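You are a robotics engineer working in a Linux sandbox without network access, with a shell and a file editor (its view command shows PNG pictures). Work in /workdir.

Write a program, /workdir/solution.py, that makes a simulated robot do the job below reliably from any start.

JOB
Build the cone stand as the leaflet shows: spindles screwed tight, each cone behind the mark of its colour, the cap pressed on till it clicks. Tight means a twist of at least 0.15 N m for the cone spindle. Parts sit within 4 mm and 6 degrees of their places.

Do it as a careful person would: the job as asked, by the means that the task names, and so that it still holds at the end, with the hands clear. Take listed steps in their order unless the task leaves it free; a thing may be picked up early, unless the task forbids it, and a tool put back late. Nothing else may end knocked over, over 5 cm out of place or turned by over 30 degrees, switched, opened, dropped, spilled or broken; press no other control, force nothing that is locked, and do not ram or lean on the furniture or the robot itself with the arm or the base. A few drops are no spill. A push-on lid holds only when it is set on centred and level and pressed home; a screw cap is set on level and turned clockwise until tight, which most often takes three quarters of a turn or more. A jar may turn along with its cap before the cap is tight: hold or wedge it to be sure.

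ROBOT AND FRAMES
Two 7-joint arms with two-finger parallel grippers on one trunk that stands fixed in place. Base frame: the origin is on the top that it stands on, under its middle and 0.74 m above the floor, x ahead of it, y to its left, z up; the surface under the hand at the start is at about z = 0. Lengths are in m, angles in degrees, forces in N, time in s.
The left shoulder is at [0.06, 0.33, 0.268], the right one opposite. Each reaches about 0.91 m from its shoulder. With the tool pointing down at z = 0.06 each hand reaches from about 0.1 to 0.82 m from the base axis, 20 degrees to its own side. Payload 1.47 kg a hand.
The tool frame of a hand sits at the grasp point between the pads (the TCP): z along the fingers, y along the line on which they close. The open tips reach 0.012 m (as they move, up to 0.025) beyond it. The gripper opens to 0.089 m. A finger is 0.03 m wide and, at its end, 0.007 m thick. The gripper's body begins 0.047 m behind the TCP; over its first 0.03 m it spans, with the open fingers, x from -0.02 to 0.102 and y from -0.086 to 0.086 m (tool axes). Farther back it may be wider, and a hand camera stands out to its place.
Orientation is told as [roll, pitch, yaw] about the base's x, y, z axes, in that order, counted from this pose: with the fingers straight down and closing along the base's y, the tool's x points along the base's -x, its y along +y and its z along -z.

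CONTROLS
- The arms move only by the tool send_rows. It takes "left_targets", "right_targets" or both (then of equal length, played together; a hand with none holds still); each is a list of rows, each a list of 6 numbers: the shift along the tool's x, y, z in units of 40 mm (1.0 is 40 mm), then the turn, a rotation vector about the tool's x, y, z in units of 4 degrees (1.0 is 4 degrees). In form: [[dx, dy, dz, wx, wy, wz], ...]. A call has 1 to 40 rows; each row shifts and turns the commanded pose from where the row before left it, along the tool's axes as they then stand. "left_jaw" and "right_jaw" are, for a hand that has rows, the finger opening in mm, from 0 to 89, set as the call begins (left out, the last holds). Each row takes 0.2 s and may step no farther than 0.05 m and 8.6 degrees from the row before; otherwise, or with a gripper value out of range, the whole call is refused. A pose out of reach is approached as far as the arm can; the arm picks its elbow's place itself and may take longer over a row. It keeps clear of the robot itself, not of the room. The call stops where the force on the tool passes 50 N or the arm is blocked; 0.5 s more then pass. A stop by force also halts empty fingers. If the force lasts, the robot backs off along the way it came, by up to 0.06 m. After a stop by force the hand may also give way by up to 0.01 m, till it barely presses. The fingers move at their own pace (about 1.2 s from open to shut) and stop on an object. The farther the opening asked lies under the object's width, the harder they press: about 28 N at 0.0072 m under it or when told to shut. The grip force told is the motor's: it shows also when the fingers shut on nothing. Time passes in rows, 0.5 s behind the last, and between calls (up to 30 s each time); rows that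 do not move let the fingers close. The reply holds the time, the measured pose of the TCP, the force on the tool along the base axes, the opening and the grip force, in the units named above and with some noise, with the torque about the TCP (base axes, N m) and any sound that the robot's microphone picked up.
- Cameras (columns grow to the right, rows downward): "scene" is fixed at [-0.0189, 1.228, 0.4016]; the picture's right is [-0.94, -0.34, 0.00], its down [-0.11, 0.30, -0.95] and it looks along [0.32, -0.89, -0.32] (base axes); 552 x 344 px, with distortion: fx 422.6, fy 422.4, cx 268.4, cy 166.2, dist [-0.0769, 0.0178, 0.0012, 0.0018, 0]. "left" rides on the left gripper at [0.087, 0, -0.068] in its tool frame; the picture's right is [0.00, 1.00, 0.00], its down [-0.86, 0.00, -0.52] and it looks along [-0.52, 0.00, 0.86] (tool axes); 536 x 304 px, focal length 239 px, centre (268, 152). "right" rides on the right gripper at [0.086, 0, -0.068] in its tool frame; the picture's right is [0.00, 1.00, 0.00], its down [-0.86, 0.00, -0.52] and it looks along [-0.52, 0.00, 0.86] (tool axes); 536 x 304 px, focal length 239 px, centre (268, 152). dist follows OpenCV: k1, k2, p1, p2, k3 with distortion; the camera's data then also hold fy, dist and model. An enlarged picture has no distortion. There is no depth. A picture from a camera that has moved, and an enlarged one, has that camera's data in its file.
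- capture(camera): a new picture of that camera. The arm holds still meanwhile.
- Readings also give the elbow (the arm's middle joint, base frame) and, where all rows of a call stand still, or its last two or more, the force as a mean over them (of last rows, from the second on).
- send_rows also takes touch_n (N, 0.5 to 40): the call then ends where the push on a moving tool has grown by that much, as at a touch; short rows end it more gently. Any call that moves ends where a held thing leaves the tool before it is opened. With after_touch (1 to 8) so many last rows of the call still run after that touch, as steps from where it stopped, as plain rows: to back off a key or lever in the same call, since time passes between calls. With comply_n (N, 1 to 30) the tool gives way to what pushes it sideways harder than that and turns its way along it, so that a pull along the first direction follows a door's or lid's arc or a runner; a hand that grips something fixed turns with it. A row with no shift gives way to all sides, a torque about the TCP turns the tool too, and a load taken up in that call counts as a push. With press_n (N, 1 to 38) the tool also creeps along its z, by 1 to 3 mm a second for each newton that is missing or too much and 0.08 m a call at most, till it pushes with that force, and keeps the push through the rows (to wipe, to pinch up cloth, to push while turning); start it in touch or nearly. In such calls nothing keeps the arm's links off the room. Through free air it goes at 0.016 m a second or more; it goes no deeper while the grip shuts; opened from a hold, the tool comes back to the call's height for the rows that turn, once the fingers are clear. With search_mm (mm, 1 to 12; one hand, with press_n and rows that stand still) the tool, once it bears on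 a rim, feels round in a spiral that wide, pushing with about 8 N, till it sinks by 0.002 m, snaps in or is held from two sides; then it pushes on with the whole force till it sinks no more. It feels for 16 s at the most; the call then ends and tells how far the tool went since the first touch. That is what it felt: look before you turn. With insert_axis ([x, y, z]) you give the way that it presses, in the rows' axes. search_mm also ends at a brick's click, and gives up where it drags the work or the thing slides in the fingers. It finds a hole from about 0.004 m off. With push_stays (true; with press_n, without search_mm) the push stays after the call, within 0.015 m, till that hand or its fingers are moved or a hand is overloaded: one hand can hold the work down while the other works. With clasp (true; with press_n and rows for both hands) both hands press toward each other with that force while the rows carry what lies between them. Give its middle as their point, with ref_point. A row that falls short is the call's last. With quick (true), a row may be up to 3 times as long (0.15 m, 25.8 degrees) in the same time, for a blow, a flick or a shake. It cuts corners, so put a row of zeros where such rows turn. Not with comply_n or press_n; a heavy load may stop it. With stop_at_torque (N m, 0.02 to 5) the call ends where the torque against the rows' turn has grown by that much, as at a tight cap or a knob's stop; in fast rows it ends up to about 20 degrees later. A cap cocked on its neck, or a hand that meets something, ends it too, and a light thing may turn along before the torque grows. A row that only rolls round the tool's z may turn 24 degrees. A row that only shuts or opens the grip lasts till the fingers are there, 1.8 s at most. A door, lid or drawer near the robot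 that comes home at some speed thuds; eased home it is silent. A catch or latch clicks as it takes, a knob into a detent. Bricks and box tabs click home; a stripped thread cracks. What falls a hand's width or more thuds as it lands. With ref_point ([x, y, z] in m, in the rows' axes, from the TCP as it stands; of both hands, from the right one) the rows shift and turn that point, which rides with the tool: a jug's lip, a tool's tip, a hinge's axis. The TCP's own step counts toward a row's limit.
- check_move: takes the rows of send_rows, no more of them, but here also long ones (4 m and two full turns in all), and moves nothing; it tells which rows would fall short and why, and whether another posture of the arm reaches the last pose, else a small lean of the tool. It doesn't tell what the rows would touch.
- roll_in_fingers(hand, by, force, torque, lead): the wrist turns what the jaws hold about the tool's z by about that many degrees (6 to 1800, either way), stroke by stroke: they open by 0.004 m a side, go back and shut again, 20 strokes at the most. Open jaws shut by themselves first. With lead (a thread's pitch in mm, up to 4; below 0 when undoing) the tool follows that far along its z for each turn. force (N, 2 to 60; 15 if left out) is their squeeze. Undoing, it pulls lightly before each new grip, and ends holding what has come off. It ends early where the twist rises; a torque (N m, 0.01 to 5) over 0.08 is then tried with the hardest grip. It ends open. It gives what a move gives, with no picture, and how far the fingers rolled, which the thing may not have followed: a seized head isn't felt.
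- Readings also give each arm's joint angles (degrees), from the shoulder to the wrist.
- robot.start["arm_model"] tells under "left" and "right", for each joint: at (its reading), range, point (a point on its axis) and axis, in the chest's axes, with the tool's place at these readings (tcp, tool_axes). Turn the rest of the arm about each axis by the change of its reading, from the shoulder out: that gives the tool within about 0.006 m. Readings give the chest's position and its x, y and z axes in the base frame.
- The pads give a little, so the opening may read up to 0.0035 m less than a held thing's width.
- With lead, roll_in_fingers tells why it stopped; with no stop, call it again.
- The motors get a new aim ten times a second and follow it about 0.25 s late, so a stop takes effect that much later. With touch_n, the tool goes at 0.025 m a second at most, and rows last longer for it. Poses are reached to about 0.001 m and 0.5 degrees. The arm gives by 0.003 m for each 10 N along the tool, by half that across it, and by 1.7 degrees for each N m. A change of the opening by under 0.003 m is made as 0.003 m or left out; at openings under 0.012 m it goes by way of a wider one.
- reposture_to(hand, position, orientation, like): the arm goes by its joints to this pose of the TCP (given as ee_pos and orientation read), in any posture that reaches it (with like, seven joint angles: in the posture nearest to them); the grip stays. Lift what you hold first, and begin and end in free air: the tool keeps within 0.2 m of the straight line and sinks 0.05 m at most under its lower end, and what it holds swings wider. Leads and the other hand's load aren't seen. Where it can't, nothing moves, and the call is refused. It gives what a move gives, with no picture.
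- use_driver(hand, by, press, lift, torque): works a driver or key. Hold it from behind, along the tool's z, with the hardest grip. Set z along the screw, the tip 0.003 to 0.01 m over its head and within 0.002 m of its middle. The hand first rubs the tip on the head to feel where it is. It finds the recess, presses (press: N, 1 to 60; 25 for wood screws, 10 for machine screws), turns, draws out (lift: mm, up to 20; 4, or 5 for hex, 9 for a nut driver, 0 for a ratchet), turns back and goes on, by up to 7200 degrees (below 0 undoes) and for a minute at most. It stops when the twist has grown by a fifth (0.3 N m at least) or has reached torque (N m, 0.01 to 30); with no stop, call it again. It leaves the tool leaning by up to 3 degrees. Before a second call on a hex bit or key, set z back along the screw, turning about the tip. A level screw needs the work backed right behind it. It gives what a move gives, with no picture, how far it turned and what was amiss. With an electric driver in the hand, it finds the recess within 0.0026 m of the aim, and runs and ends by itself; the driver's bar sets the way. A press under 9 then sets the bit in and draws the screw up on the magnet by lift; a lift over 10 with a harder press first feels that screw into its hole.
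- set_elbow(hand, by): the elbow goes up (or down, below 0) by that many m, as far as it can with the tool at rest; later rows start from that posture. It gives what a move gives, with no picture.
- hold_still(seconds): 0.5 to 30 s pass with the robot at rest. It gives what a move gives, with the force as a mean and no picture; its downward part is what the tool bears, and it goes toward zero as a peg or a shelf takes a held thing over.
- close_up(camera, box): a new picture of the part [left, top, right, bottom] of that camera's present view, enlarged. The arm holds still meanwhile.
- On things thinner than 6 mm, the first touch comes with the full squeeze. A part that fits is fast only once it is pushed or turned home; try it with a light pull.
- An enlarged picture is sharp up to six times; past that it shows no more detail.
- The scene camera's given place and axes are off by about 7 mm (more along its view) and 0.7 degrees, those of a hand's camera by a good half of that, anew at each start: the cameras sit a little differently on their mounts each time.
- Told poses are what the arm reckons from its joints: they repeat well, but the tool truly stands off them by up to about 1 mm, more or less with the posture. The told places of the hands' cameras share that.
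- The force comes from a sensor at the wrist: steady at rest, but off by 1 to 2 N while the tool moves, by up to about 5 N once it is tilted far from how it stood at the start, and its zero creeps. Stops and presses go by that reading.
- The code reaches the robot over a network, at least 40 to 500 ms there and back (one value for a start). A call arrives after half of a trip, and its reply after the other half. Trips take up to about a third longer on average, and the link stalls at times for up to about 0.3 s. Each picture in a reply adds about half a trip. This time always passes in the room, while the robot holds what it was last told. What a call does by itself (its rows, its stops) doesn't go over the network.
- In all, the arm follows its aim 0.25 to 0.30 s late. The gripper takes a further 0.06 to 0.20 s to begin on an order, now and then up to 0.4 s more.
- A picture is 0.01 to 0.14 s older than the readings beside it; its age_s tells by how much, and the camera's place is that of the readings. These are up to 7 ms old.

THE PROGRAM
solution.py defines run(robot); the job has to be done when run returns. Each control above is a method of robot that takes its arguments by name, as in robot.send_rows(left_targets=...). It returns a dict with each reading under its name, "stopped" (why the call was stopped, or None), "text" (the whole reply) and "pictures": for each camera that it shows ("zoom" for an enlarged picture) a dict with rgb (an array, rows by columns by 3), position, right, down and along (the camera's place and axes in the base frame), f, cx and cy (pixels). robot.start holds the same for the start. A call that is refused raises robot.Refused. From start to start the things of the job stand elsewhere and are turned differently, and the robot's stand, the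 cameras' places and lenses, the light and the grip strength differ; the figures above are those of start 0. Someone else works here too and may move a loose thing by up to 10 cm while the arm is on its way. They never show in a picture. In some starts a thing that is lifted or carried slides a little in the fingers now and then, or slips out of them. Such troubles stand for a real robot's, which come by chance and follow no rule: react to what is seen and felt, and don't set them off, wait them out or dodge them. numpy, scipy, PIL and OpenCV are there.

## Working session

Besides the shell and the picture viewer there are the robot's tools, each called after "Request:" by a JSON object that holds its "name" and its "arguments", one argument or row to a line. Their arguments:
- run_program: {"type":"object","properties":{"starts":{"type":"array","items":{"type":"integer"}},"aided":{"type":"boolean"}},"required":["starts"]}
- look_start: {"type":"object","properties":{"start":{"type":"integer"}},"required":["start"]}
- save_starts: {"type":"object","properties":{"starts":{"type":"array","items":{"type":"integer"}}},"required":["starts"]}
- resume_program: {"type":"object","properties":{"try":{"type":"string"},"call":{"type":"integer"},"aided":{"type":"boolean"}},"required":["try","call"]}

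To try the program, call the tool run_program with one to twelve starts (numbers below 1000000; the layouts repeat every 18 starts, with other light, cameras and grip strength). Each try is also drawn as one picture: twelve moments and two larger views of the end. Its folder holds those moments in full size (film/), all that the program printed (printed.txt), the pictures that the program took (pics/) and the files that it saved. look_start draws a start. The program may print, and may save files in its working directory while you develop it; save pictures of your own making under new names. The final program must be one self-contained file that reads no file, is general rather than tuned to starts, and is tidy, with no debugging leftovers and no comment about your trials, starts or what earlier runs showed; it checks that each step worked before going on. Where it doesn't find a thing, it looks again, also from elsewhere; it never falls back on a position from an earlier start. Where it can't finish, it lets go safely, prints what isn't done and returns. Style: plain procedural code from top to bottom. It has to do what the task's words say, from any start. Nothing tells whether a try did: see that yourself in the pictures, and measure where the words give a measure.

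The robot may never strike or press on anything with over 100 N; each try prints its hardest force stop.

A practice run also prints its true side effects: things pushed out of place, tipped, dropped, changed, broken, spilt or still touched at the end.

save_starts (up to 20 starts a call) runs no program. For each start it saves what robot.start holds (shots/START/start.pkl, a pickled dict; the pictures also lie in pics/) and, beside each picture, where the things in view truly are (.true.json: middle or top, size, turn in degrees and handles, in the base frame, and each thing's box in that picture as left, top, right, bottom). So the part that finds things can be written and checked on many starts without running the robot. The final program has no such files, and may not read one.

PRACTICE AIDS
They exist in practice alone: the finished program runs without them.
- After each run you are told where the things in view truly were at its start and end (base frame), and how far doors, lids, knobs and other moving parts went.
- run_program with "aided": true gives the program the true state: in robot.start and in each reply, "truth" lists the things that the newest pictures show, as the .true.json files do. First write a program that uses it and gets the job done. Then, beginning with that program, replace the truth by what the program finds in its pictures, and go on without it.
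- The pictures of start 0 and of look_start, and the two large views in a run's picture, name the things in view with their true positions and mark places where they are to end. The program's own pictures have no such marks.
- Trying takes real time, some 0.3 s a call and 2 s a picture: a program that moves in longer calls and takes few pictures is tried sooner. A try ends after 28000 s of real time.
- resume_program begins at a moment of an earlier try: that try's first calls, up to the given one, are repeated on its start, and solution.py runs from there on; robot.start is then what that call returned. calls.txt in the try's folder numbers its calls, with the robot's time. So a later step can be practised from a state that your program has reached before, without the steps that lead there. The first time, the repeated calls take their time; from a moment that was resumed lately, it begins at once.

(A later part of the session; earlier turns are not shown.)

```bash
cd /workdir; ls; wc -l src/*.py
```

```text
dev
pics
runs
shots
solution.py
src
start0
tmp
  187 src/10_shapes.py
  231 src/20_arm.py
  147 src/30_move.py
  222 src/40_vision.py
  126 src/50_find.py
  192 src/55_look.py
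  206 src/60_plan.py
  154 src/70_handle.py
  436 src/80_job.py
 1901 total
```

```bash
cd /workdir; cat src/10_shapes.py src/20_arm.py
```

```text
"""Builds the cone stand in the leaflet's order.

Every thing is a pose and a few convex pieces. The same pieces are laid over the hand cameras'
pictures to measure where the thing is, and are used to keep the hands clear of it.
Poses are 4 x 4 matrices in the base frame, in metres; angles are in degrees.
"""
import itertools
from types import SimpleNamespace

import cv2
import numpy as np
from numpy.linalg import inv, norm
from scipy.spatial import ConvexHull
from scipy.spatial.transform import Rotation

HANDS = ("left", "right")
state = SimpleNamespace()


class Failed(Exception):
    """A step cannot be done."""


# ---------------------------------------------------------------- poses

DOWN = np.diag([-1.0, 1.0, -1.0, 1.0])


def shift(x=0.0, y=0.0, z=0.0):
    pose = np.eye(4)
    pose[:3, 3] = x, y, z
    return pose


def turn(x=0.0, y=0.0, z=0.0):
    pose = np.eye(4)
    pose[:3, :3] = Rotation.from_rotvec([x, y, z], degrees=True).as_matrix()
    return pose


def apply(pose, points):
    return np.asarray(points) @ pose[:3, :3].T + pose[:3, 3]


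def rotation_vector(pose):
    return Rotation.from_matrix(pose[:3, :3]).as_rotvec(degrees=True)


def heading(vector):
    return np.degrees(np.arctan2(vector[1], vector[0]))


def wrapped(angle):
    return (angle + 180) % 360 - 180


def lean(pose):
    """How far the pose's z axis is from upright."""
    return np.degrees(np.arccos(np.clip(pose[2, 2], -1, 1)))


def apart(a, b):
    return norm(a[:3, 3] - b[:3, 3])


def is_like(a, b, distance, angle):
    return apart(a, b) < distance and norm(rotation_vector(inv(a) @ b)) < angle


def raised(pose, by):
    return shift(z=by) @ pose


def level(pose):
    """The frame at the pose's origin with the base's axes."""
    return shift(*pose[:3, 3])


# ---------------------------------------------------------------- shapes (in mm)

# A tone is the mix of red, green and blue in which a piece is brighter than what lies round it,
# and then the weight given to an edge of any other colour.
LIGHT, DARK = (0.34, 0.33, 0.33, 0.3), (-0.34, -0.33, -0.33, 0)
WARM, BLUE = (1.0, 0.0, -1.0, 0), (-0.8, 0.0, 0.8, 0)
RED, YELLOW, GREEN = (1.0, -0.7, -0.3, 0), (0.5, 0.5, -1.0, 0), (-1.0, 0.7, 0.3, 0)
CREAM, PAINT, CHROME = (1.0, 0.3, -0.9, 0), (1.0, 0.3, -0.9, 0.3), (0, 0, 0, 0.4)


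def block(length, width, bottom, top, x=0, y=0):
    return np.array([[x + a * length / 2, y + b * width / 2, z]
                     for a in (-1, 1) for b in (-1, 1) for z in {bottom, top}], float)


def lathe(*profile, x=0, y=0):
    angles = np.linspace(0, 2 * np.pi, 36, endpoint=False)
    return np.array([[x + r * np.cos(a), y + r * np.sin(a), z] for r, z in profile for a in angles])


def piece(points, tone=None, solid=True, opaque=True):
    """A convex piece. Its outline is looked for if it has a tone. If solid it blocks, if opaque it hides."""
    points = np.asarray(points, float) / 1000
    planes = np.unique(ConvexHull(points).equations.round(7), axis=0) if opaque else None
    return SimpleNamespace(points=points, tone=tone, planes=planes, solid=solid, opaque=opaque)


def face(points, tone):
    return piece(points, tone, solid=False, opaque=False)


def cone_shape(tone):
    return [piece(lathe((45.7, 0), (45.7, 5), (30, 26)), GREEN),
            piece(lathe((26, 26), (26, 136), (23.7, 153), (13.8, 165)), tone),
            piece(lathe((13.4, 165), (13.4, 172)), GREEN)]


def on_leaflet(left, right, bottom, top, back=0):
    """A rectangle on the leaflet's leaning sheet."""
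    return apply(shift(y=back - 96.5) @ turn(x=-27), [[x, 0, z] for x in (left, right) for z in (bottom, top)])


STUD_X, MARK_X, MARK_Y, SLAB_TOP, STUD_TOP, SOCKET_TOP = 85, 32, -55, 18, 42, 52
SHAPES = {
    "base": [piece(block(300, 136, 0, SLAB_TOP)),
             face(block(24, 16, SLAB_TOP, SLAB_TOP, -MARK_X, MARK_Y), WARM),
             face(block(24, 16, SLAB_TOP, SLAB_TOP, MARK_X, MARK_Y), WARM),
             piece(block(28, 28, SLAB_TOP, SOCKET_TOP), PAINT),
             face(block(28, 28, SOCKET_TOP, SOCKET_TOP), LIGHT),
             piece(lathe((4, SLAB_TOP), (4, STUD_TOP - 1), (3, STUD_TOP), x=-STUD_X), CHROME),
             piece(lathe((4, SLAB_TOP), (4, STUD_TOP - 1), (3, STUD_TOP), x=STUD_X), CHROME)],
    "leaflet": [piece(np.vstack([on_leaflet(-210, 210, 0, 297), block(420, 193, 0, 0)])),
                face(on_leaflet(25, 175, 12, 82, -0.5), DARK)],
    "backdrop": [piece(block(3000, 200, 0, 1000, y=210))],
    "finished stand": [piece(block(24, 24, 0, 304)), piece(block(190, 24, 280, 296))]
                      + [piece(lathe(*profile, x=x)) for x in (-STUD_X, STUD_X)
                         for profile in (((58, 18), (58, 28), (26, 46)), ((26, 46), (26, 192)))],
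    "rack": [piece(block(150, 60, 0, 12), WARM),
             piece(block(44, 44, 12, 33, -45)),
             piece(block(44, 44, 12, 33, 45))],
    "dish": [piece(lathe((52, 0), (54, 3))),
             piece(lathe((52, 0), (57.7, 9)), CREAM, solid=False),
             piece(lathe((12, 3), (12, 14))),
             face(lathe((4.5, 14)), DARK)],
    "spindle": [piece(lathe((12, 0), (12, 20)), BLUE),
                piece(lathe((11, 20), (7.6, 85.5), (2.8, 95)), BLUE)],
    "red cone": cone_shape(RED),
    "yellow cone": cone_shape(YELLOW),
    "lower pole": [piece(block(16, 16, 0, 150), PAINT),
                   face(block(15.2, 15.2, 150, 150), CHROME)],
    "upper pole": [piece(block(23.6, 23.6, 0, 32), CHROME),
                   piece(block(16, 16, 32, 140), PAINT),
                   face(block(15.2, 15.2, 140, 140), CHROME),
                   piece(block(9.4, 9.4, 140, 163.4), CHROME),
                   face(block(8.2, 8.2, 164, 164), CHROME)],
    "bar": [piece(block(24, 24, 0, 16), CREAM),
            face(block(10.6, 10.6, 16, 16), DARK),
            piece(block(64, 12, 0, 12, -44), CREAM),
            piece(block(64, 12, 0, 12, 44), CREAM),
            piece(lathe((9.5, 0), (9.5, 14), x=-85), RED),
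            piece(lathe((9.5, 0), (9.5, 14), x=85), RED)],
    "cap": [piece(lathe((12.25, 0), (12.25, 14.6), (11.4, 16.7), (9.2, 18)), DARK)],
}


def new_thing(kind, pose):
    """A loose thing. Once it is built in it has a carrier and a side, and is done when it is also fast."""
    return SimpleNamespace(kind=kind, pose=pose, pieces=SHAPES[kind], carrier=None, side=None, done=False,
                           lost=False, detours=0)


def corners(thing):
    return np.vstack([p.points for p in thing.pieces])


def middle(thing):
    points = corners(thing)
    return apply(thing.pose, (points.min(0) + points.max(0)) / 2)


def top(thing):
    return apply(thing.pose, corners(thing))[:, 2].max()


def placed_planes(planes, pose):
    normals = planes[:, :3] @ pose[:3, :3].T
    return np.c_[normals, planes[:, 3] - normals @ pose[:3, 3]]


# ---------------------------------------------------------------- the arms' build

def act(control, **arguments):
    try:
        reply = getattr(state.robot, control)(**arguments)
    except state.robot.Refused as refusal:
        raise Failed("the robot refused: %s" % refusal) from refusal
    if "left_ee_pos" in reply:
        state.reading = reply
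    return reply


def tcp(hand):
    pose = shift(*state.reading[hand + "_ee_pos"])
    pose[:3, :3] = Rotation.from_euler("xyz", state.reading[hand + "_orientation"], degrees=True).as_matrix()
    return pose @ DOWN


def joints(hand):
    return np.array(state.reading[hand + "_joint angles"], float)


def gap(hand):
    return state.reading[hand + "_finger_gap"]


def force(hand):
    return np.array(state.reading[hand + "_contact_force"], float)


def other(hand):
    return HANDS[1 - HANDS.index(hand)]


def straight_arm(model, chest):
    """The arm's joint points, axes and tool with all joints at zero."""
    points, axes = np.array(model["point"]) + chest, np.array(model["axis"], float)
    tool = shift(*(np.array(model["tcp"]) + chest))
    tool[:3, :3] = np.array(model["tool_axes"]).T
    for j, angle in enumerate(model["at"]):
        back = shift(*points[j]) @ turn(*(-angle * axes[j] / norm(axes[j]))) @ shift(*-points[j])
        points[j + 1:] = apply(back, points[j + 1:])
        axes[j + 1:] = axes[j + 1:] @ back[:3, :3].T
        tool = back @ tool
    return SimpleNamespace(points=points, signs=axes.round().sum(1), tip=tool[:3, 3], tool=tool[:3, :3].round(),
                           limits=np.array(model["range"], float), shoulder=points[1],
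                           column=SimpleNamespace(pose=shift(*points[1, :2]), pieces=COLUMN))


def about(axis, angles):
    """Rotation matrices about x, y or z (0, 1, 2), one for each angle in radians."""
    i, j = (axis + 1) % 3, (axis + 2) % 3
    matrices = np.tile(np.eye(3), (len(angles), 1, 1))
    matrices[:, i, i] = matrices[:, j, j] = np.cos(angles)
    matrices[:, j, i], matrices[:, i, j] = np.sin(angles), -np.sin(angles)
    return matrices


def forward(hand, postures):
    """The joint points and the tool's pose for each row of joint angles."""
    arm = state.arms[hand]
    angles = np.radians(np.atleast_2d(postures) * arm.signs)
    rotation, points = np.eye(3), [np.tile(arm.points[0], (len(angles), 1))]
    for j, link in enumerate(np.diff(np.vstack([arm.points, arm.tip]), axis=0)):
        rotation = rotation @ about(1 if j % 2 else 2, angles[:, j])
        points.append(points[-1] + rotation @ link)
    poses = np.tile(np.eye(4), (len(angles), 1, 1))
    poses[:, :3, :3], poses[:, :3, 3] = rotation @ arm.tool, points[-1]
    return np.stack(points, 1), poses


def postures(hand, pose):
    """All joint angles that reach the pose, with the last joint taken in small steps."""
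    arm = state.arms[hand]
    points, flange = arm.points, pose[:3, :3] @ arm.tool.T
    q7 = np.radians(np.arange(-168, 168.1, 1.5))
    frame6 = flange @ about(2, -q7)
    reach = pose[:3, 3] - flange @ (arm.tip - points[6]) - frame6 @ (points[6] - points[5]) - points[0]
    upper, fore = points[3] - points[0], points[5] - points[3]
    length = norm(reach, axis=1)
    bend = (length ** 2 - upper @ upper - fore @ fore) / (2 * norm(upper) * norm(fore))
    q4 = np.arccos(np.clip(bend, -1, 1)) + np.arctan2(upper[0], upper[2]) - np.arctan2(fore[0], fore[2])
    elbow = about(1, q4)
    line0 = upper + elbow @ fore
    line0 /= norm(line0, axis=1, keepdims=True)
    side0 = np.cross([0, 1, 0], line0)
    line = reach / length[:, None]
    along = (frame6[:, :, 1] * line).sum(1)
    across = frame6[:, :, 1] - along[:, None] * line
    cosine = -(elbow[:, :, 2] * line0).sum(1) * along / (
        (elbow[:, :, 2] * side0).sum(1) * norm(across, axis=1) + 1e-12)
    across /= norm(across, axis=1, keepdims=True) + 1e-12
    exists = (np.abs(bend) < 1) & (np.abs(cosine) < 1)
    found = []
    for swivel in (1, -1):
        sine = swivel * np.sqrt(np.clip(1 - cosine ** 2, 0, 1))
        side = cosine[:, None] * across + sine[:, None] * np.cross(line, across)
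        frame3 = (np.stack([line, side, np.cross(line, side)], 2)
                  @ np.stack([line0, side0, np.cross(line0, side0)], 1))
        wrist = (frame3 @ elbow).transpose(0, 2, 1) @ frame6
        q5, q6 = np.arctan2(-wrist[:, 0, 1], wrist[:, 1, 1]), np.arctan2(-wrist[:, 2, 0], wrist[:, 2, 2])
        for sign in (1, -1):
            q1 = np.arctan2(sign * frame3[:, 1, 2], sign * frame3[:, 0, 2])
            q2 = sign * np.arccos(np.clip(frame3[:, 2, 2], -1, 1))
            q3 = np.arctan2(sign * frame3[:, 2, 1], -sign * frame3[:, 2, 0])
            found.append(np.stack([q1, q2, q3, q4, q5, q6, q7], 1)[exists])
    found = np.degrees(np.vstack(found)) * arm.signs
    return found[((found > arm.limits[:, 0] + 3) & (found < arm.limits[:, 1] - 3)).all(1)]


def awkwardness(angles):
    """Zero with the elbow up and every joint well within its range."""
    q1, q2, q3, q4, q5, q6, q7 = np.moveaxis(angles, -1, 0)
    return ((np.abs(q3) + np.abs(q5)) / 60 + np.maximum(q4 - 172, 0) / 4 + np.maximum(15 - q4, 0) / 10
            + np.maximum(np.abs(q7) - 120, 0) / 30 + np.maximum(np.abs(q1) - 140, 0) / 20
            + np.maximum(np.abs(q2) - 95, 0) / 10 + np.maximum(np.abs(q6 - 70) - 55, 0) / 25)


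def posture(hand, pose, near=None):
    """The least awkward joint angles for the pose, or those close to `near`; None if out of reach."""
    found = postures(hand, pose)
    if not len(found):
        return None
    cost = awkwardness(found)
    if near is not None:
        cost = cost + norm(found - near, axis=1) / 20
    return found[cost.argmin()]


# ---------------------------------------------------------------- clearance

def finger_tip(opening):
    """How far the fingertips reach beyond the TCP."""
    return np.sqrt(0.055 ** 2 - (opening / 2 - 0.0089) ** 2) - 0.030


def balls(xs, ys, zs, radius):
    return np.array([[x, y, z, radius] for x in xs for y in ys for z in zs], float) / 1000


HAND_BODY = np.vstack([
    balls([4], [-26, 0, 26], [-72, -98, -125], 29), balls([0], [0], [-150, -190, -230], 48),
    balls([-44], [-6, 6], [-91, -107], 17), balls([90], [0], [-82], 20),
    balls([42], [0], [-116], 12), balls([58], [0], [-105], 11), balls([73], [0], [-94], 11)])


def hand_balls(opening):
    """The hand as balls (x, y, z, radius) in the tool frame."""
    half, tip = opening * 500, finger_tip(opening) * 1000
    knuckle = np.interp(half, [0, 16, 44.5], [51, 66, 86]), np.interp(half, [0, 16, 44.5], [-38, -45, -67])
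    finger = [balls([-11.5, -4, 4, 11.5], [half + 3.5], tip - np.array([3.5, 11, 19, 27, 35]), 3.6),
              balls([0], [half + 6], tip - np.array([16, 28]), 8)]
    for part in np.linspace(0, 1, 4):
        y, z = (1 - part) * np.array([half + 12, tip - 45]) + part * (np.array(knuckle) - [11, 4])
        finger.append(balls([-6, 6], [y], [z], 12))
    finger = np.vstack(finger)
    return np.vstack([finger, finger * [1, -1, 1, 1], HAND_BODY])


def moved_balls(poses, local):
    poses = np.reshape(poses, (-1, 4, 4))
    centres = local[:, :3] @ poses[:, :3, :3].transpose(0, 2, 1) + poses[:, None, :3, 3]
    return np.c_[centres.reshape(-1, 3), np.tile(local[:, 3], len(poses))]


def arm_balls(hand, angles):
    """Balls along the upper arm and the forearm with their housings, for each row of joint angles."""
    shoulder, elbow, wrist = np.moveaxis(forward(hand, angles)[0][:, [1, 3, 5]], 1, 0)
    upper, fore = elbow - shoulder, wrist - elbow
    inward = 0.072 if hand == "right" else -0.072
    by_shoulder = inward * about(2, np.radians(np.atleast_2d(angles)[:, 0] * state.arms[hand].signs[0]))[:, :, 1]
    by_elbow = -inward * np.cross(upper, fore) / norm(np.cross(upper, fore), axis=1, keepdims=True)
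    centres = ([shoulder + by_shoulder + part * upper for part in (0, 0.2, 0.4)]
               + [shoulder + part * upper for part in (0.2, 0.4, 0.6, 0.8, 1)]
               + [elbow + by_elbow + part * fore for part in (0, 0.2, 0.4)]
               + [elbow + part * fore for part in (0.4, 0.6, 0.8, 1)])
    return np.c_[np.vstack(centres), np.full(len(upper) * len(centres), 0.053)]


def robot_balls(hand):
    return np.vstack([moved_balls(tcp(hand), hand_balls(gap(hand))), arm_balls(hand, joints(hand))])


COLUMN = [piece(lathe((64, 0), (64, 12))), piece(lathe((50, 0), (50, 200))),
          piece(lathe((50, 170), (68, 230), (68, 300), (50, 330)))]
BULGE = [piece(lathe((35, 200), (68, 235), (68, 450)))]
MAST = SimpleNamespace(pose=np.eye(4), pieces=[piece(lathe((48, 0), (48, 120))),
                                               piece(lathe((40, 0), (40, 700), x=-20))])
TABLE = SimpleNamespace(pose=np.eye(4), pieces=[piece(block(4000, 4000, -500, 0))])


def fixtures():
    return [arm.column for arm in state.arms.values()] + [MAST] + state.bulges


def solids(things, quality="solid"):
    """For each piece that is solid, or opaque: its planes, and the two corners of the box round it."""
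    found = []
    for thing in things:
        for part in thing.pieces:
            if getattr(part, quality):
                points = apply(thing.pose, part.points)
                found.append((placed_planes(part.planes, thing.pose), points.min(0), points.max(0)))
    return found


def clearance(spheres, obstacles, enough=0.05):
    """The least distance between the balls and the obstacles, told up to `enough`."""
    least, centres, radii = enough, spheres[:, :3], spheres[:, 3]
    low, high = centres - radii[:, None] - enough, centres + radii[:, None] + enough
    for planes, bottom, ceiling in obstacles:
        near = ((high > bottom) & (low < ceiling)).all(1)
        if near.any():
            beyond = (centres[near] @ planes[:, :3].T + planes[:, 3]).max(1)
            boxed = norm(np.maximum(0, np.maximum(bottom - centres[near], centres[near] - ceiling)), axis=1)
            least = min(least, (np.maximum(beyond, np.where(boxed > 0, boxed, -1)) - radii[near]).min())
    return least


def ball_clearance(first, second):
    return (norm(first[:, None, :3] - second[:, :3], axis=2) - first[:, None, 3] - second[:, 3]).min()


def line_of(start, end, step=0.012):
    """Poses from start to end, on a straight line and with an even turn."""
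    twist = rotation_vector(inv(start) @ end)
    count = int(max(1, np.ceil(apart(start, end) / step), np.ceil(norm(twist) / 8)))
    return [shift(*(end[:3, 3] - start[:3, 3]) * part) @ start @ turn(*twist * part)
            for part in np.linspace(0, 1, count + 1)]
```

```bash
cd /workdir; cat src/30_move.py src/40_vision.py
```

```text
# ---------------------------------------------------------------- moving

def rows_along(poses):
    steps = [inv(a) @ b for a, b in zip(poses, poses[1:])]
    return [np.r_[step[:3, 3] / 0.04, rotation_vector(step) / 4].tolist() for step in steps]


def send(hand, goals, jaw=None, **options):
    """Takes the hand through the poses, one row each, and returns the last reply."""
    if jaw is not None:
        options[hand + "_jaw"] = float(np.clip(jaw * 1000, 0, 89))
    for first in range(0, len(goals), 40):
        part = goals[first:first + 40]
        reply = act("send_rows", **{hand + "_targets": rows_along([state.aims[hand]] + part)}, **options)
        is_free_of_load = norm(force(hand)) < 2
        state.aims[hand] = part[-1]
        if reply["stopped"] or (is_free_of_load and apart(tcp(hand), part[-1]) > 0.003):
            state.aims[hand] = tcp(hand)
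            break
    check_load(hand)
    return reply


def move(hand, goal, step=0.04, **options):
    """Goes in a straight line."""
    return send(hand, line_of(state.aims[hand], goal, step)[1:], **options)


def move_freely(hand, goal, **options):
    """Goes in a straight line on which nothing should be met."""
    reply = move(hand, goal, **options)
    if reply["stopped"] or apart(tcp(hand), goal) > 0.008:
        raise Failed("the %s hand did not get where it should (%s)" % (hand, reply["stopped"] or "out of reach"))


def can_move(hand, *goals):
    poses = [tcp(hand)]
    for goal in goals:
        poses += line_of(poses[-1], goal, 0.03)[1:]
    return "every row is in reach" in act("check_move", **{hand + "_targets": rows_along(poses)[:40]})["text"]


def set_jaw(hand, opening):
    if abs(gap(hand) - opening) > 0.003:
        send(hand, [state.aims[hand]], jaw=opening)


def steady_force(hand):
    act("hold_still", seconds=0.5)
    return force(hand)


def check_load(hand):
    """Keeps a held thing's pose with the hand, and notices if it has left the fingers."""
    load = state.loads[hand]
    if load:
        load.thing.pose = tcp(hand) @ inv(load.grasp)
        if gap(hand) < 0.006:
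            state.loads[hand], state.retreats[hand] = None, raised(tcp(hand), 0.08)
            load.thing.lost = True
            raise Failed("the %s slipped out of the fingers" % load.thing.kind)


def standing_things():
    held = [load.thing for load in state.loads.values() if load]
    return [thing for thing in state.things if not thing.lost and not any(thing is h for h in held)]


def path_clearance(hand, angles, poses):
    """The least room round the hand, its load and the arm on a way."""
    body = hand_balls(gap(hand))
    load = state.loads[hand]
    if load:
        points = apply(inv(load.grasp), corners(load.thing)[::3])
        body = np.vstack([body, np.c_[points, np.full(len(points), 0.003)]])
    body = moved_balls(poses, body)
    links = arm_balls(hand, angles)
    room = solids(standing_things() + [TABLE])
    return min(clearance(np.vstack([body, links]), room), clearance(body, solids(fixtures())) + 0.015,
               ball_clearance(np.vstack([body[::7], links]), robot_balls(other(hand))[::3]) + 0.005)


def stages(hand, start, end, height):
    """Joint angles that part a long way into short ones, with the tool kept up at this height."""
    stops = np.linspace(start, end, int(np.abs(end - start)[:6].max() / 50) + 2)
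    for k in range(1, len(stops) - 1):
        pose = forward(hand, stops[k])[1][0]
        lifted = posture(hand, raised(pose, max(0, height - pose[2, 3])), stops[k])
        if lifted is not None:
            stops[k] = lifted
    return stops


def crossings(hand, goal, angles):
    """Ways to cross over to above the goal, the lowest roomy ones first: where each begins and ends, and how."""
    start, now, narrow = tcp(hand), joints(hand), []
    for height in np.arange(min(start[2, 3], goal[2, 3]), 0.56, 0.025):
        first, last = (raised(pose, max(0, height - pose[2, 3])) for pose in (start, goal))
        ends = now if height <= start[2, 3] else posture(hand, first, now), posture(hand, last, angles)
        if ends[0] is not None and ends[1] is not None:
            stops = stages(hand, *ends, height)
            way = np.vstack([np.linspace(a, b, int(np.abs(b - a).max() / 3) + 2) for a, b in zip(stops, stops[1:])])
            room = path_clearance(hand, way, forward(hand, way)[1])
            if room > 0.03:
                yield first, last, stops[1:]
            elif room > 0.012:
                narrow.append((height / 50 - room, (first, last, stops[1:])))
    yield from (way for _, way in sorted(narrow, key=lambda pair: pair[0]))


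def reposture(hand, pose, angles):
    """Goes by the joints. Tells whether the robot found a way."""
    orientation = Rotation.from_matrix((pose @ DOWN)[:3, :3]).as_euler("xyz", degrees=True)
    try:
        reply = act("reposture_to", hand=hand, position=pose[:3, 3].tolist(),
                    orientation=orientation.tolist(), like=angles.tolist())
    except Failed:
        return False
    state.aims[hand] = tcp(hand) if reply["stopped"] else pose
    check_load(hand)
    if reply["stopped"]:
        raise Failed("the %s arm was stopped on its way (%s)" % (hand, reply["stopped"]))
    return True


def travel(hand, goal, angles=None):
    """Takes the hand to a pose in free air, over whatever stands between."""
    angles = posture(hand, goal) if angles is None else angles
    if angles is None:
        raise Failed("a pose is out of the %s hand's reach" % hand)
    if np.abs(angles - joints(hand)).max() < 25 and apart(tcp(hand), goal) < 0.1:
        if path_clearance(hand, [joints(hand), angles], line_of(tcp(hand), goal)) > 0.008:
            return move_freely(hand, goal)
    if tcp(hand)[2, 3] < 0.15 and not can_move(hand, raised(tcp(hand), 0.15)):
        move(hand, tcp(hand) @ shift(z=-0.07), 0.01, touch_n=10)
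    for first, last, stops in crossings(hand, goal, angles):
        if first[2, 3] > tcp(hand)[2, 3] + 0.002:
            move_freely(hand, first)
        poses = [*forward(hand, stops)[1][:-1], last]
        reached = [reposture(hand, pose, stop) for pose, stop in zip(poses, stops)]
        if reached[-1]:
            return move_freely(hand, goal)
        if any(reached):
            break
    raise Failed("no clear way for the %s hand" % hand)


# ---------------------------------------------------------------- measuring in pictures

def mount_of(hand, picture):
    """The camera's told pose in the tool frame."""
    pose = shift(*picture["position"])
    pose[:3, :3] = Rotation.from_matrix(np.array([picture[k] for k in ("right", "down", "along")]).T).as_matrix()
    return inv(tcp(hand)) @ pose


def new_view(hand, picture):
    rgb = np.asarray(picture["rgb"], np.float32)
    return SimpleNamespace(hand=hand, tool=tcp(hand), f=picture["f"], rgb=rgb, size=np.array(rgb.shape[1::-1]),
                           centre=np.array([picture["cx"], picture["cy"]]) - 0.5,
                           smooth=cv2.GaussianBlur(rgb, (0, 0), 0.8),
                           robot=np.vstack([robot_balls(h) for h in HANDS]))


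def blank_view(hand, tool):
    """What the whole picture would cover with the tool at this pose."""
    lens = state.lenses[hand]
    return SimpleNamespace(hand=hand, tool=tool, f=lens.f, size=lens.size, centre=lens.centre,
                           robot=moved_balls(tool, hand_balls(gap(hand))))


def camera(view):
    return view.tool @ state.mounts[view.hand]


def project(view, points):
    local = apply(inv(camera(view)), points)
    return view.centre + view.f * local[..., :2] / np.maximum(local[..., 2:], 0.005)


def on_level(view, pixels, height):
    """Where the rays of these pixels meet a level plane."""
    pixels, eye = np.asarray(pixels, float), camera(view)
    rays = np.concatenate([(pixels - view.centre) / view.f, np.ones(pixels.shape[:-1] + (1,))], -1) @ eye[:3, :3].T
    return eye[:3, 3] + rays * (height - eye[2, 3]) / np.minimum(rays[..., 2:], -1e-3)


def inside(view, pixels, margin=4):
    return ((pixels > margin) & (pixels < view.size - 1 - margin)).all(-1)


def take(hand, points=None, margin=0.012):
    """A new picture: the whole one, or one enlarged round these points."""
    if points is None:
        return new_view(hand, act("capture", camera=hand)["pictures"][hand])
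    whole = blank_view(hand, tcp(hand))
    pixels = np.clip(project(whole, points), 0, whole.size)
    border = margin * whole.f / norm(np.mean(points, 0) - camera(whole)[:3, 3])
    share = np.clip(((np.ptp(pixels, axis=0) + 2 * border) / whole.size).max(), 1 / 6, 1)
    corner = np.clip((pixels.min(0) + pixels.max(0) - share * whole.size) / 2, 0, (1 - share) * whole.size)
    box = np.r_[corner, corner + share * whole.size].round(2).tolist()
    return new_view(hand, act("close_up", camera=hand, box=box)["pictures"]["zoom"])


def hidden(view, points, thing):
    """Which of these points of the thing lie behind the robot or behind a solid piece."""
    eye = camera(view)[:3, 3]
    lengths = norm(points - eye, axis=1)
    rays = (points - eye) / lengths[:, None]
    spheres = view.robot[norm(view.robot[:, :3] - eye, axis=1) > view.robot[:, 3] + 0.02]
    depth = np.clip(rays @ (spheres[:, :3] - eye).T, 0, lengths[:, None])
    squares = ((spheres[:, :3] - eye) ** 2).sum(1) - 2 * depth * (rays @ (spheres[:, :3] - eye).T) + depth ** 2
    covered = (squares < (spheres[:, 3] + 0.002) ** 2).any(1)
    others = [t for t in state.things if t is not thing and not t.lost] + fixtures()
    for covers, swell, short in ((solids([thing]), -0.0004, 0), (solids(others, "opaque"), 0.0012, 0.004)):
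        for planes, _, _ in covers:
            start = planes[:, :3] @ eye + planes[:, 3] - swell
            slope = rays @ planes[:, :3].T + 1e-12
            crossing = -start / slope
            covered |= (np.where(slope < 0, crossing, 0).max(1)
                        < np.minimum(np.where(slope > 0, crossing, 9).min(1), lengths - short))
    return covered


def outline(thing, view):
    """Points on the thing's outlines that the view shows, their outward normals and their tones."""
    found, rings = [np.zeros((0, 9))], []
    for part in thing.pieces:
        world = apply(thing.pose, part.points)
        if part.tone is None or apply(inv(camera(view)), world)[:, 2].min() < 0.01:
            continue
        pixels = project(view, world)
        ring = cv2.convexHull(pixels.astype(np.float32), returnPoints=False)[:, 0]
        rings.append((part.tone, pixels[ring].astype(np.float32)))
        ring = np.r_[ring, ring[0]]
        sides = np.diff(pixels[ring], axis=0)
        walked = np.r_[0, np.cumsum(norm(sides, axis=1) + 1e-6)]
        count = int(np.clip(walked[-1] / 5, 20, 90))
        at = (np.arange(count) + 0.5) * walked[-1] / count
        side = np.searchsorted(walked, at) - 1
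        part_way = ((at - walked[side]) / np.diff(walked)[side])[:, None]
        points = (1 - part_way) * part.points[ring[side]] + part_way * part.points[ring[side + 1]]
        normals = sides[side, ::-1] * [1, -1] / np.diff(walked)[side, None]
        found.append(np.c_[points, normals, np.tile(part.tone, (count, 1))])
    found = np.vstack(found)
    world = apply(thing.pose, found[:, :3])
    pixels, outer = project(view, world), np.ones(len(world), bool)
    for tone, ring in rings:
        if not tone[3]:
            same = np.flatnonzero((found[:, 5:] == tone).all(1))
            outer[same] &= np.array([cv2.pointPolygonTest(ring, pixel, True) < 0.3 for pixel in pixels[same].tolist()])
    shown = outer & inside(view, pixels)
    shown[shown] = ~hidden(view, world[shown], thing)
    return SimpleNamespace(points=found[shown, :3], normals=found[shown, 3:5], tones=found[shown, 5:],
                           share=shown.sum() / max(outer.sum(), 1))


def nudge(frame, amounts):
    """A small motion (shifts in m, turns in degrees) about the frame's origin and axes."""
    return frame @ shift(*amounts[:3]) @ turn(*amounts[3:]) @ inv(frame)


def slide(thing, view, frame, span):
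    """Moves the thing, within the span, to where its outlines best lie on the picture's edges."""
    seen = outline(thing, view)
    if len(seen.points) < 8:
        return
    some = slice(None, None, len(seen.points) // 130 + 1)
    local = apply(inv(frame) @ thing.pose, seen.points[some])
    free = np.flatnonzero(span)
    steps = 33 if len(free) < 3 else 15
    units = np.zeros((steps ** len(free), 6))
    units[:, free] = list(itertools.product(np.linspace(-1, 1, steps), repeat=len(free)))
    trials = units * span
    pixels = project(view, apply(frame, local + trials[:, None, :3] + np.cross(np.radians(trials[:, None, 3:]), local)))
    x, y = np.moveaxis(np.clip(pixels.round().astype(int), 0, view.size - 1), -1, 0)
    blur = max(0.8, max(span[:3]) / steps * view.f / norm(middle(thing) - camera(view)[:3, 3]))
    dy, dx = np.gradient(cv2.GaussianBlur(view.rgb, (0, 0), blur), axis=(0, 1))
    score = -0.03 * (units ** 2).sum(1) * len(local)
    for tone in np.unique(seen.tones[some], axis=0):
        own = (seen.tones[some] == tone).all(1)
        drops = []
        for mix in (tone[:3], np.full(3, tone[3] / 2)):
            slope = np.stack([dx @ mix, dy @ mix], -1)
            slope /= norm(slope, axis=2, keepdims=True) + 5 / blur
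            drops.append(-(slope[y[:, own], x[:, own]] * seen.normals[some][own]).sum(2))
        score += (np.maximum(drops[0], np.abs(drops[1])) ** 2 * inside(view, pixels[:, own], 0)).sum(1)
    thing.pose = nudge(frame, trials[score.argmax()]) @ thing.pose


def edges(thing, view, reach):
    """For each outline point, the plane through the camera that holds the nearest fitting edge."""
    seen = outline(thing, view)
    pixel = norm(middle(thing) - camera(view)[:3, 3]) / view.f
    result = SimpleNamespace(view=view, points=seen.points[:0], planes=seen.points[:0], pixel=pixel,
                             misses=np.zeros(0), shown=len(seen.points), share=seen.share)
    if len(seen.points) < 8:
        return result
    radius = int(np.clip(reach / pixel, 3, 30))
    offsets = np.arange(-radius - 1, radius + 2)
    pixels = project(view, apply(thing.pose, seen.points))
    grid = (pixels[:, None] + offsets[:, None] * seen.normals[:, None]).astype(np.float32)
    values = cv2.remap(view.smooth, grid[..., 0], grid[..., 1], cv2.INTER_LINEAR, borderMode=cv2.BORDER_REPLICATE)
    change = (values[:, :-2] - values[:, 2:]) / 2
    drop = np.maximum((change * seen.tones[:, None, :3]).sum(2), norm(change, axis=2) * seen.tones[:, 3:])
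    peaks = drop[:, 1:-1] * (drop[:, 1:-1] >= drop[:, :-2]) * (drop[:, 1:-1] >= drop[:, 2:])
    best = (np.sqrt(np.maximum(peaks, 0)) * np.exp(-0.5 * (offsets[2:-2] / radius) ** 2)).argmax(1)
    before, peak, after = (drop[np.arange(len(best)), best + k] for k in range(3))
    misses = offsets[2:-2][best] + np.clip((before - after) / np.minimum(2 * (before + after) - 4 * peak, -1e-6), -1, 1)
    good = (peak > 2) & (peak >= before) & (peak >= after)
    spots = (pixels + misses[:, None] * seen.normals - view.centre) / view.f
    planes = np.c_[seen.normals, -(spots * seen.normals).sum(1)]
    result.points, result.misses = seen.points[good], misses[good]
    result.planes = (planes / norm(planes, axis=1, keepdims=True))[good]
    return result


def solve(thing, prior, sightings, frame, spread, tolerance, mount_spread=(0,) * 6, play=0):
    """Sets the thing's pose, and if asked the camera's mount, so that outlines lie on their edges.

    The spreads say how far each may differ from what was known; `play` is the error of each told tool pose.
    Blur may make all outlines of a picture a little too wide or too narrow; that is allowed for too.
    """
    hand = sightings[0].view.hand
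    mount = state.mounts[hand]
    units = np.tile([1, 1, 1, np.pi / 180, np.pi / 180, np.pi / 180], 2)
    spread = np.r_[spread, mount_spread]
    offset = inv(frame) @ thing.pose @ inv(prior) @ frame
    amounts = np.r_[offset[:3, 3], rotation_vector(offset), np.zeros(6)]
    for _ in range(6):
        normal, wanted = np.eye(12), -np.divide(amounts, spread, out=np.zeros(12), where=spread > 0)
        for sighting in sightings:
            to_camera = inv(camera(sighting.view)) @ frame
            local = apply(inv(frame) @ thing.pose, sighting.points)
            seen, planes = apply(to_camera, local), sighting.planes
            turned = planes @ to_camera[:3, :3]
            misses = (planes * seen).sum(1)
            slopes = np.c_[turned, np.cross(local, turned), -planes, -np.cross(seen, planes)] * units * spread
            noise = max(0.00015, sighting.pixel / 3)
            weights = 10 / (len(misses) + 10) / noise ** 2 / (1 + (misses / max(tolerance, noise)) ** 2)
            shared = np.c_[planes * play, np.full(len(planes), noise)]
            loose = shared.T * weights
            weighted = slopes.T * weights - (loose @ slopes).T @ np.linalg.solve(loose @ shared + np.eye(4), loose)
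            normal += weighted @ slopes
            wanted -= weighted @ misses
        amounts += np.linalg.solve(normal, wanted) * spread
        thing.pose = nudge(frame, amounts[:6]) @ prior
        state.mounts[hand] = mount @ shift(*amounts[6:9]) @ turn(*amounts[9:])


def match(thing, view, frame, spread, span):
    """Fits the thing to the view. The result's `support` is the share of its outline that lies on edges."""
    prior, best = thing.pose, None
    slide(thing, view, frame, np.array(span, float))
    for start in (thing.pose, prior):
        thing.pose = start
        for reach in (0.003, 0.0015, 0.0008):
            solve(thing, prior, [edges(thing, view, reach)], frame, spread, reach / 4)
        sighting = edges(thing, view, 0.002)
        close = np.abs(sighting.misses) < max(1, 0.0007 / sighting.pixel)
        sighting.support, sighting.pose = close.sum() / max(sighting.shown, 20), thing.pose
        if not best or sighting.support > best.support:
            best = sighting
        if best.support > 0.85:
            break
    thing.pose = best.pose
    return best
```

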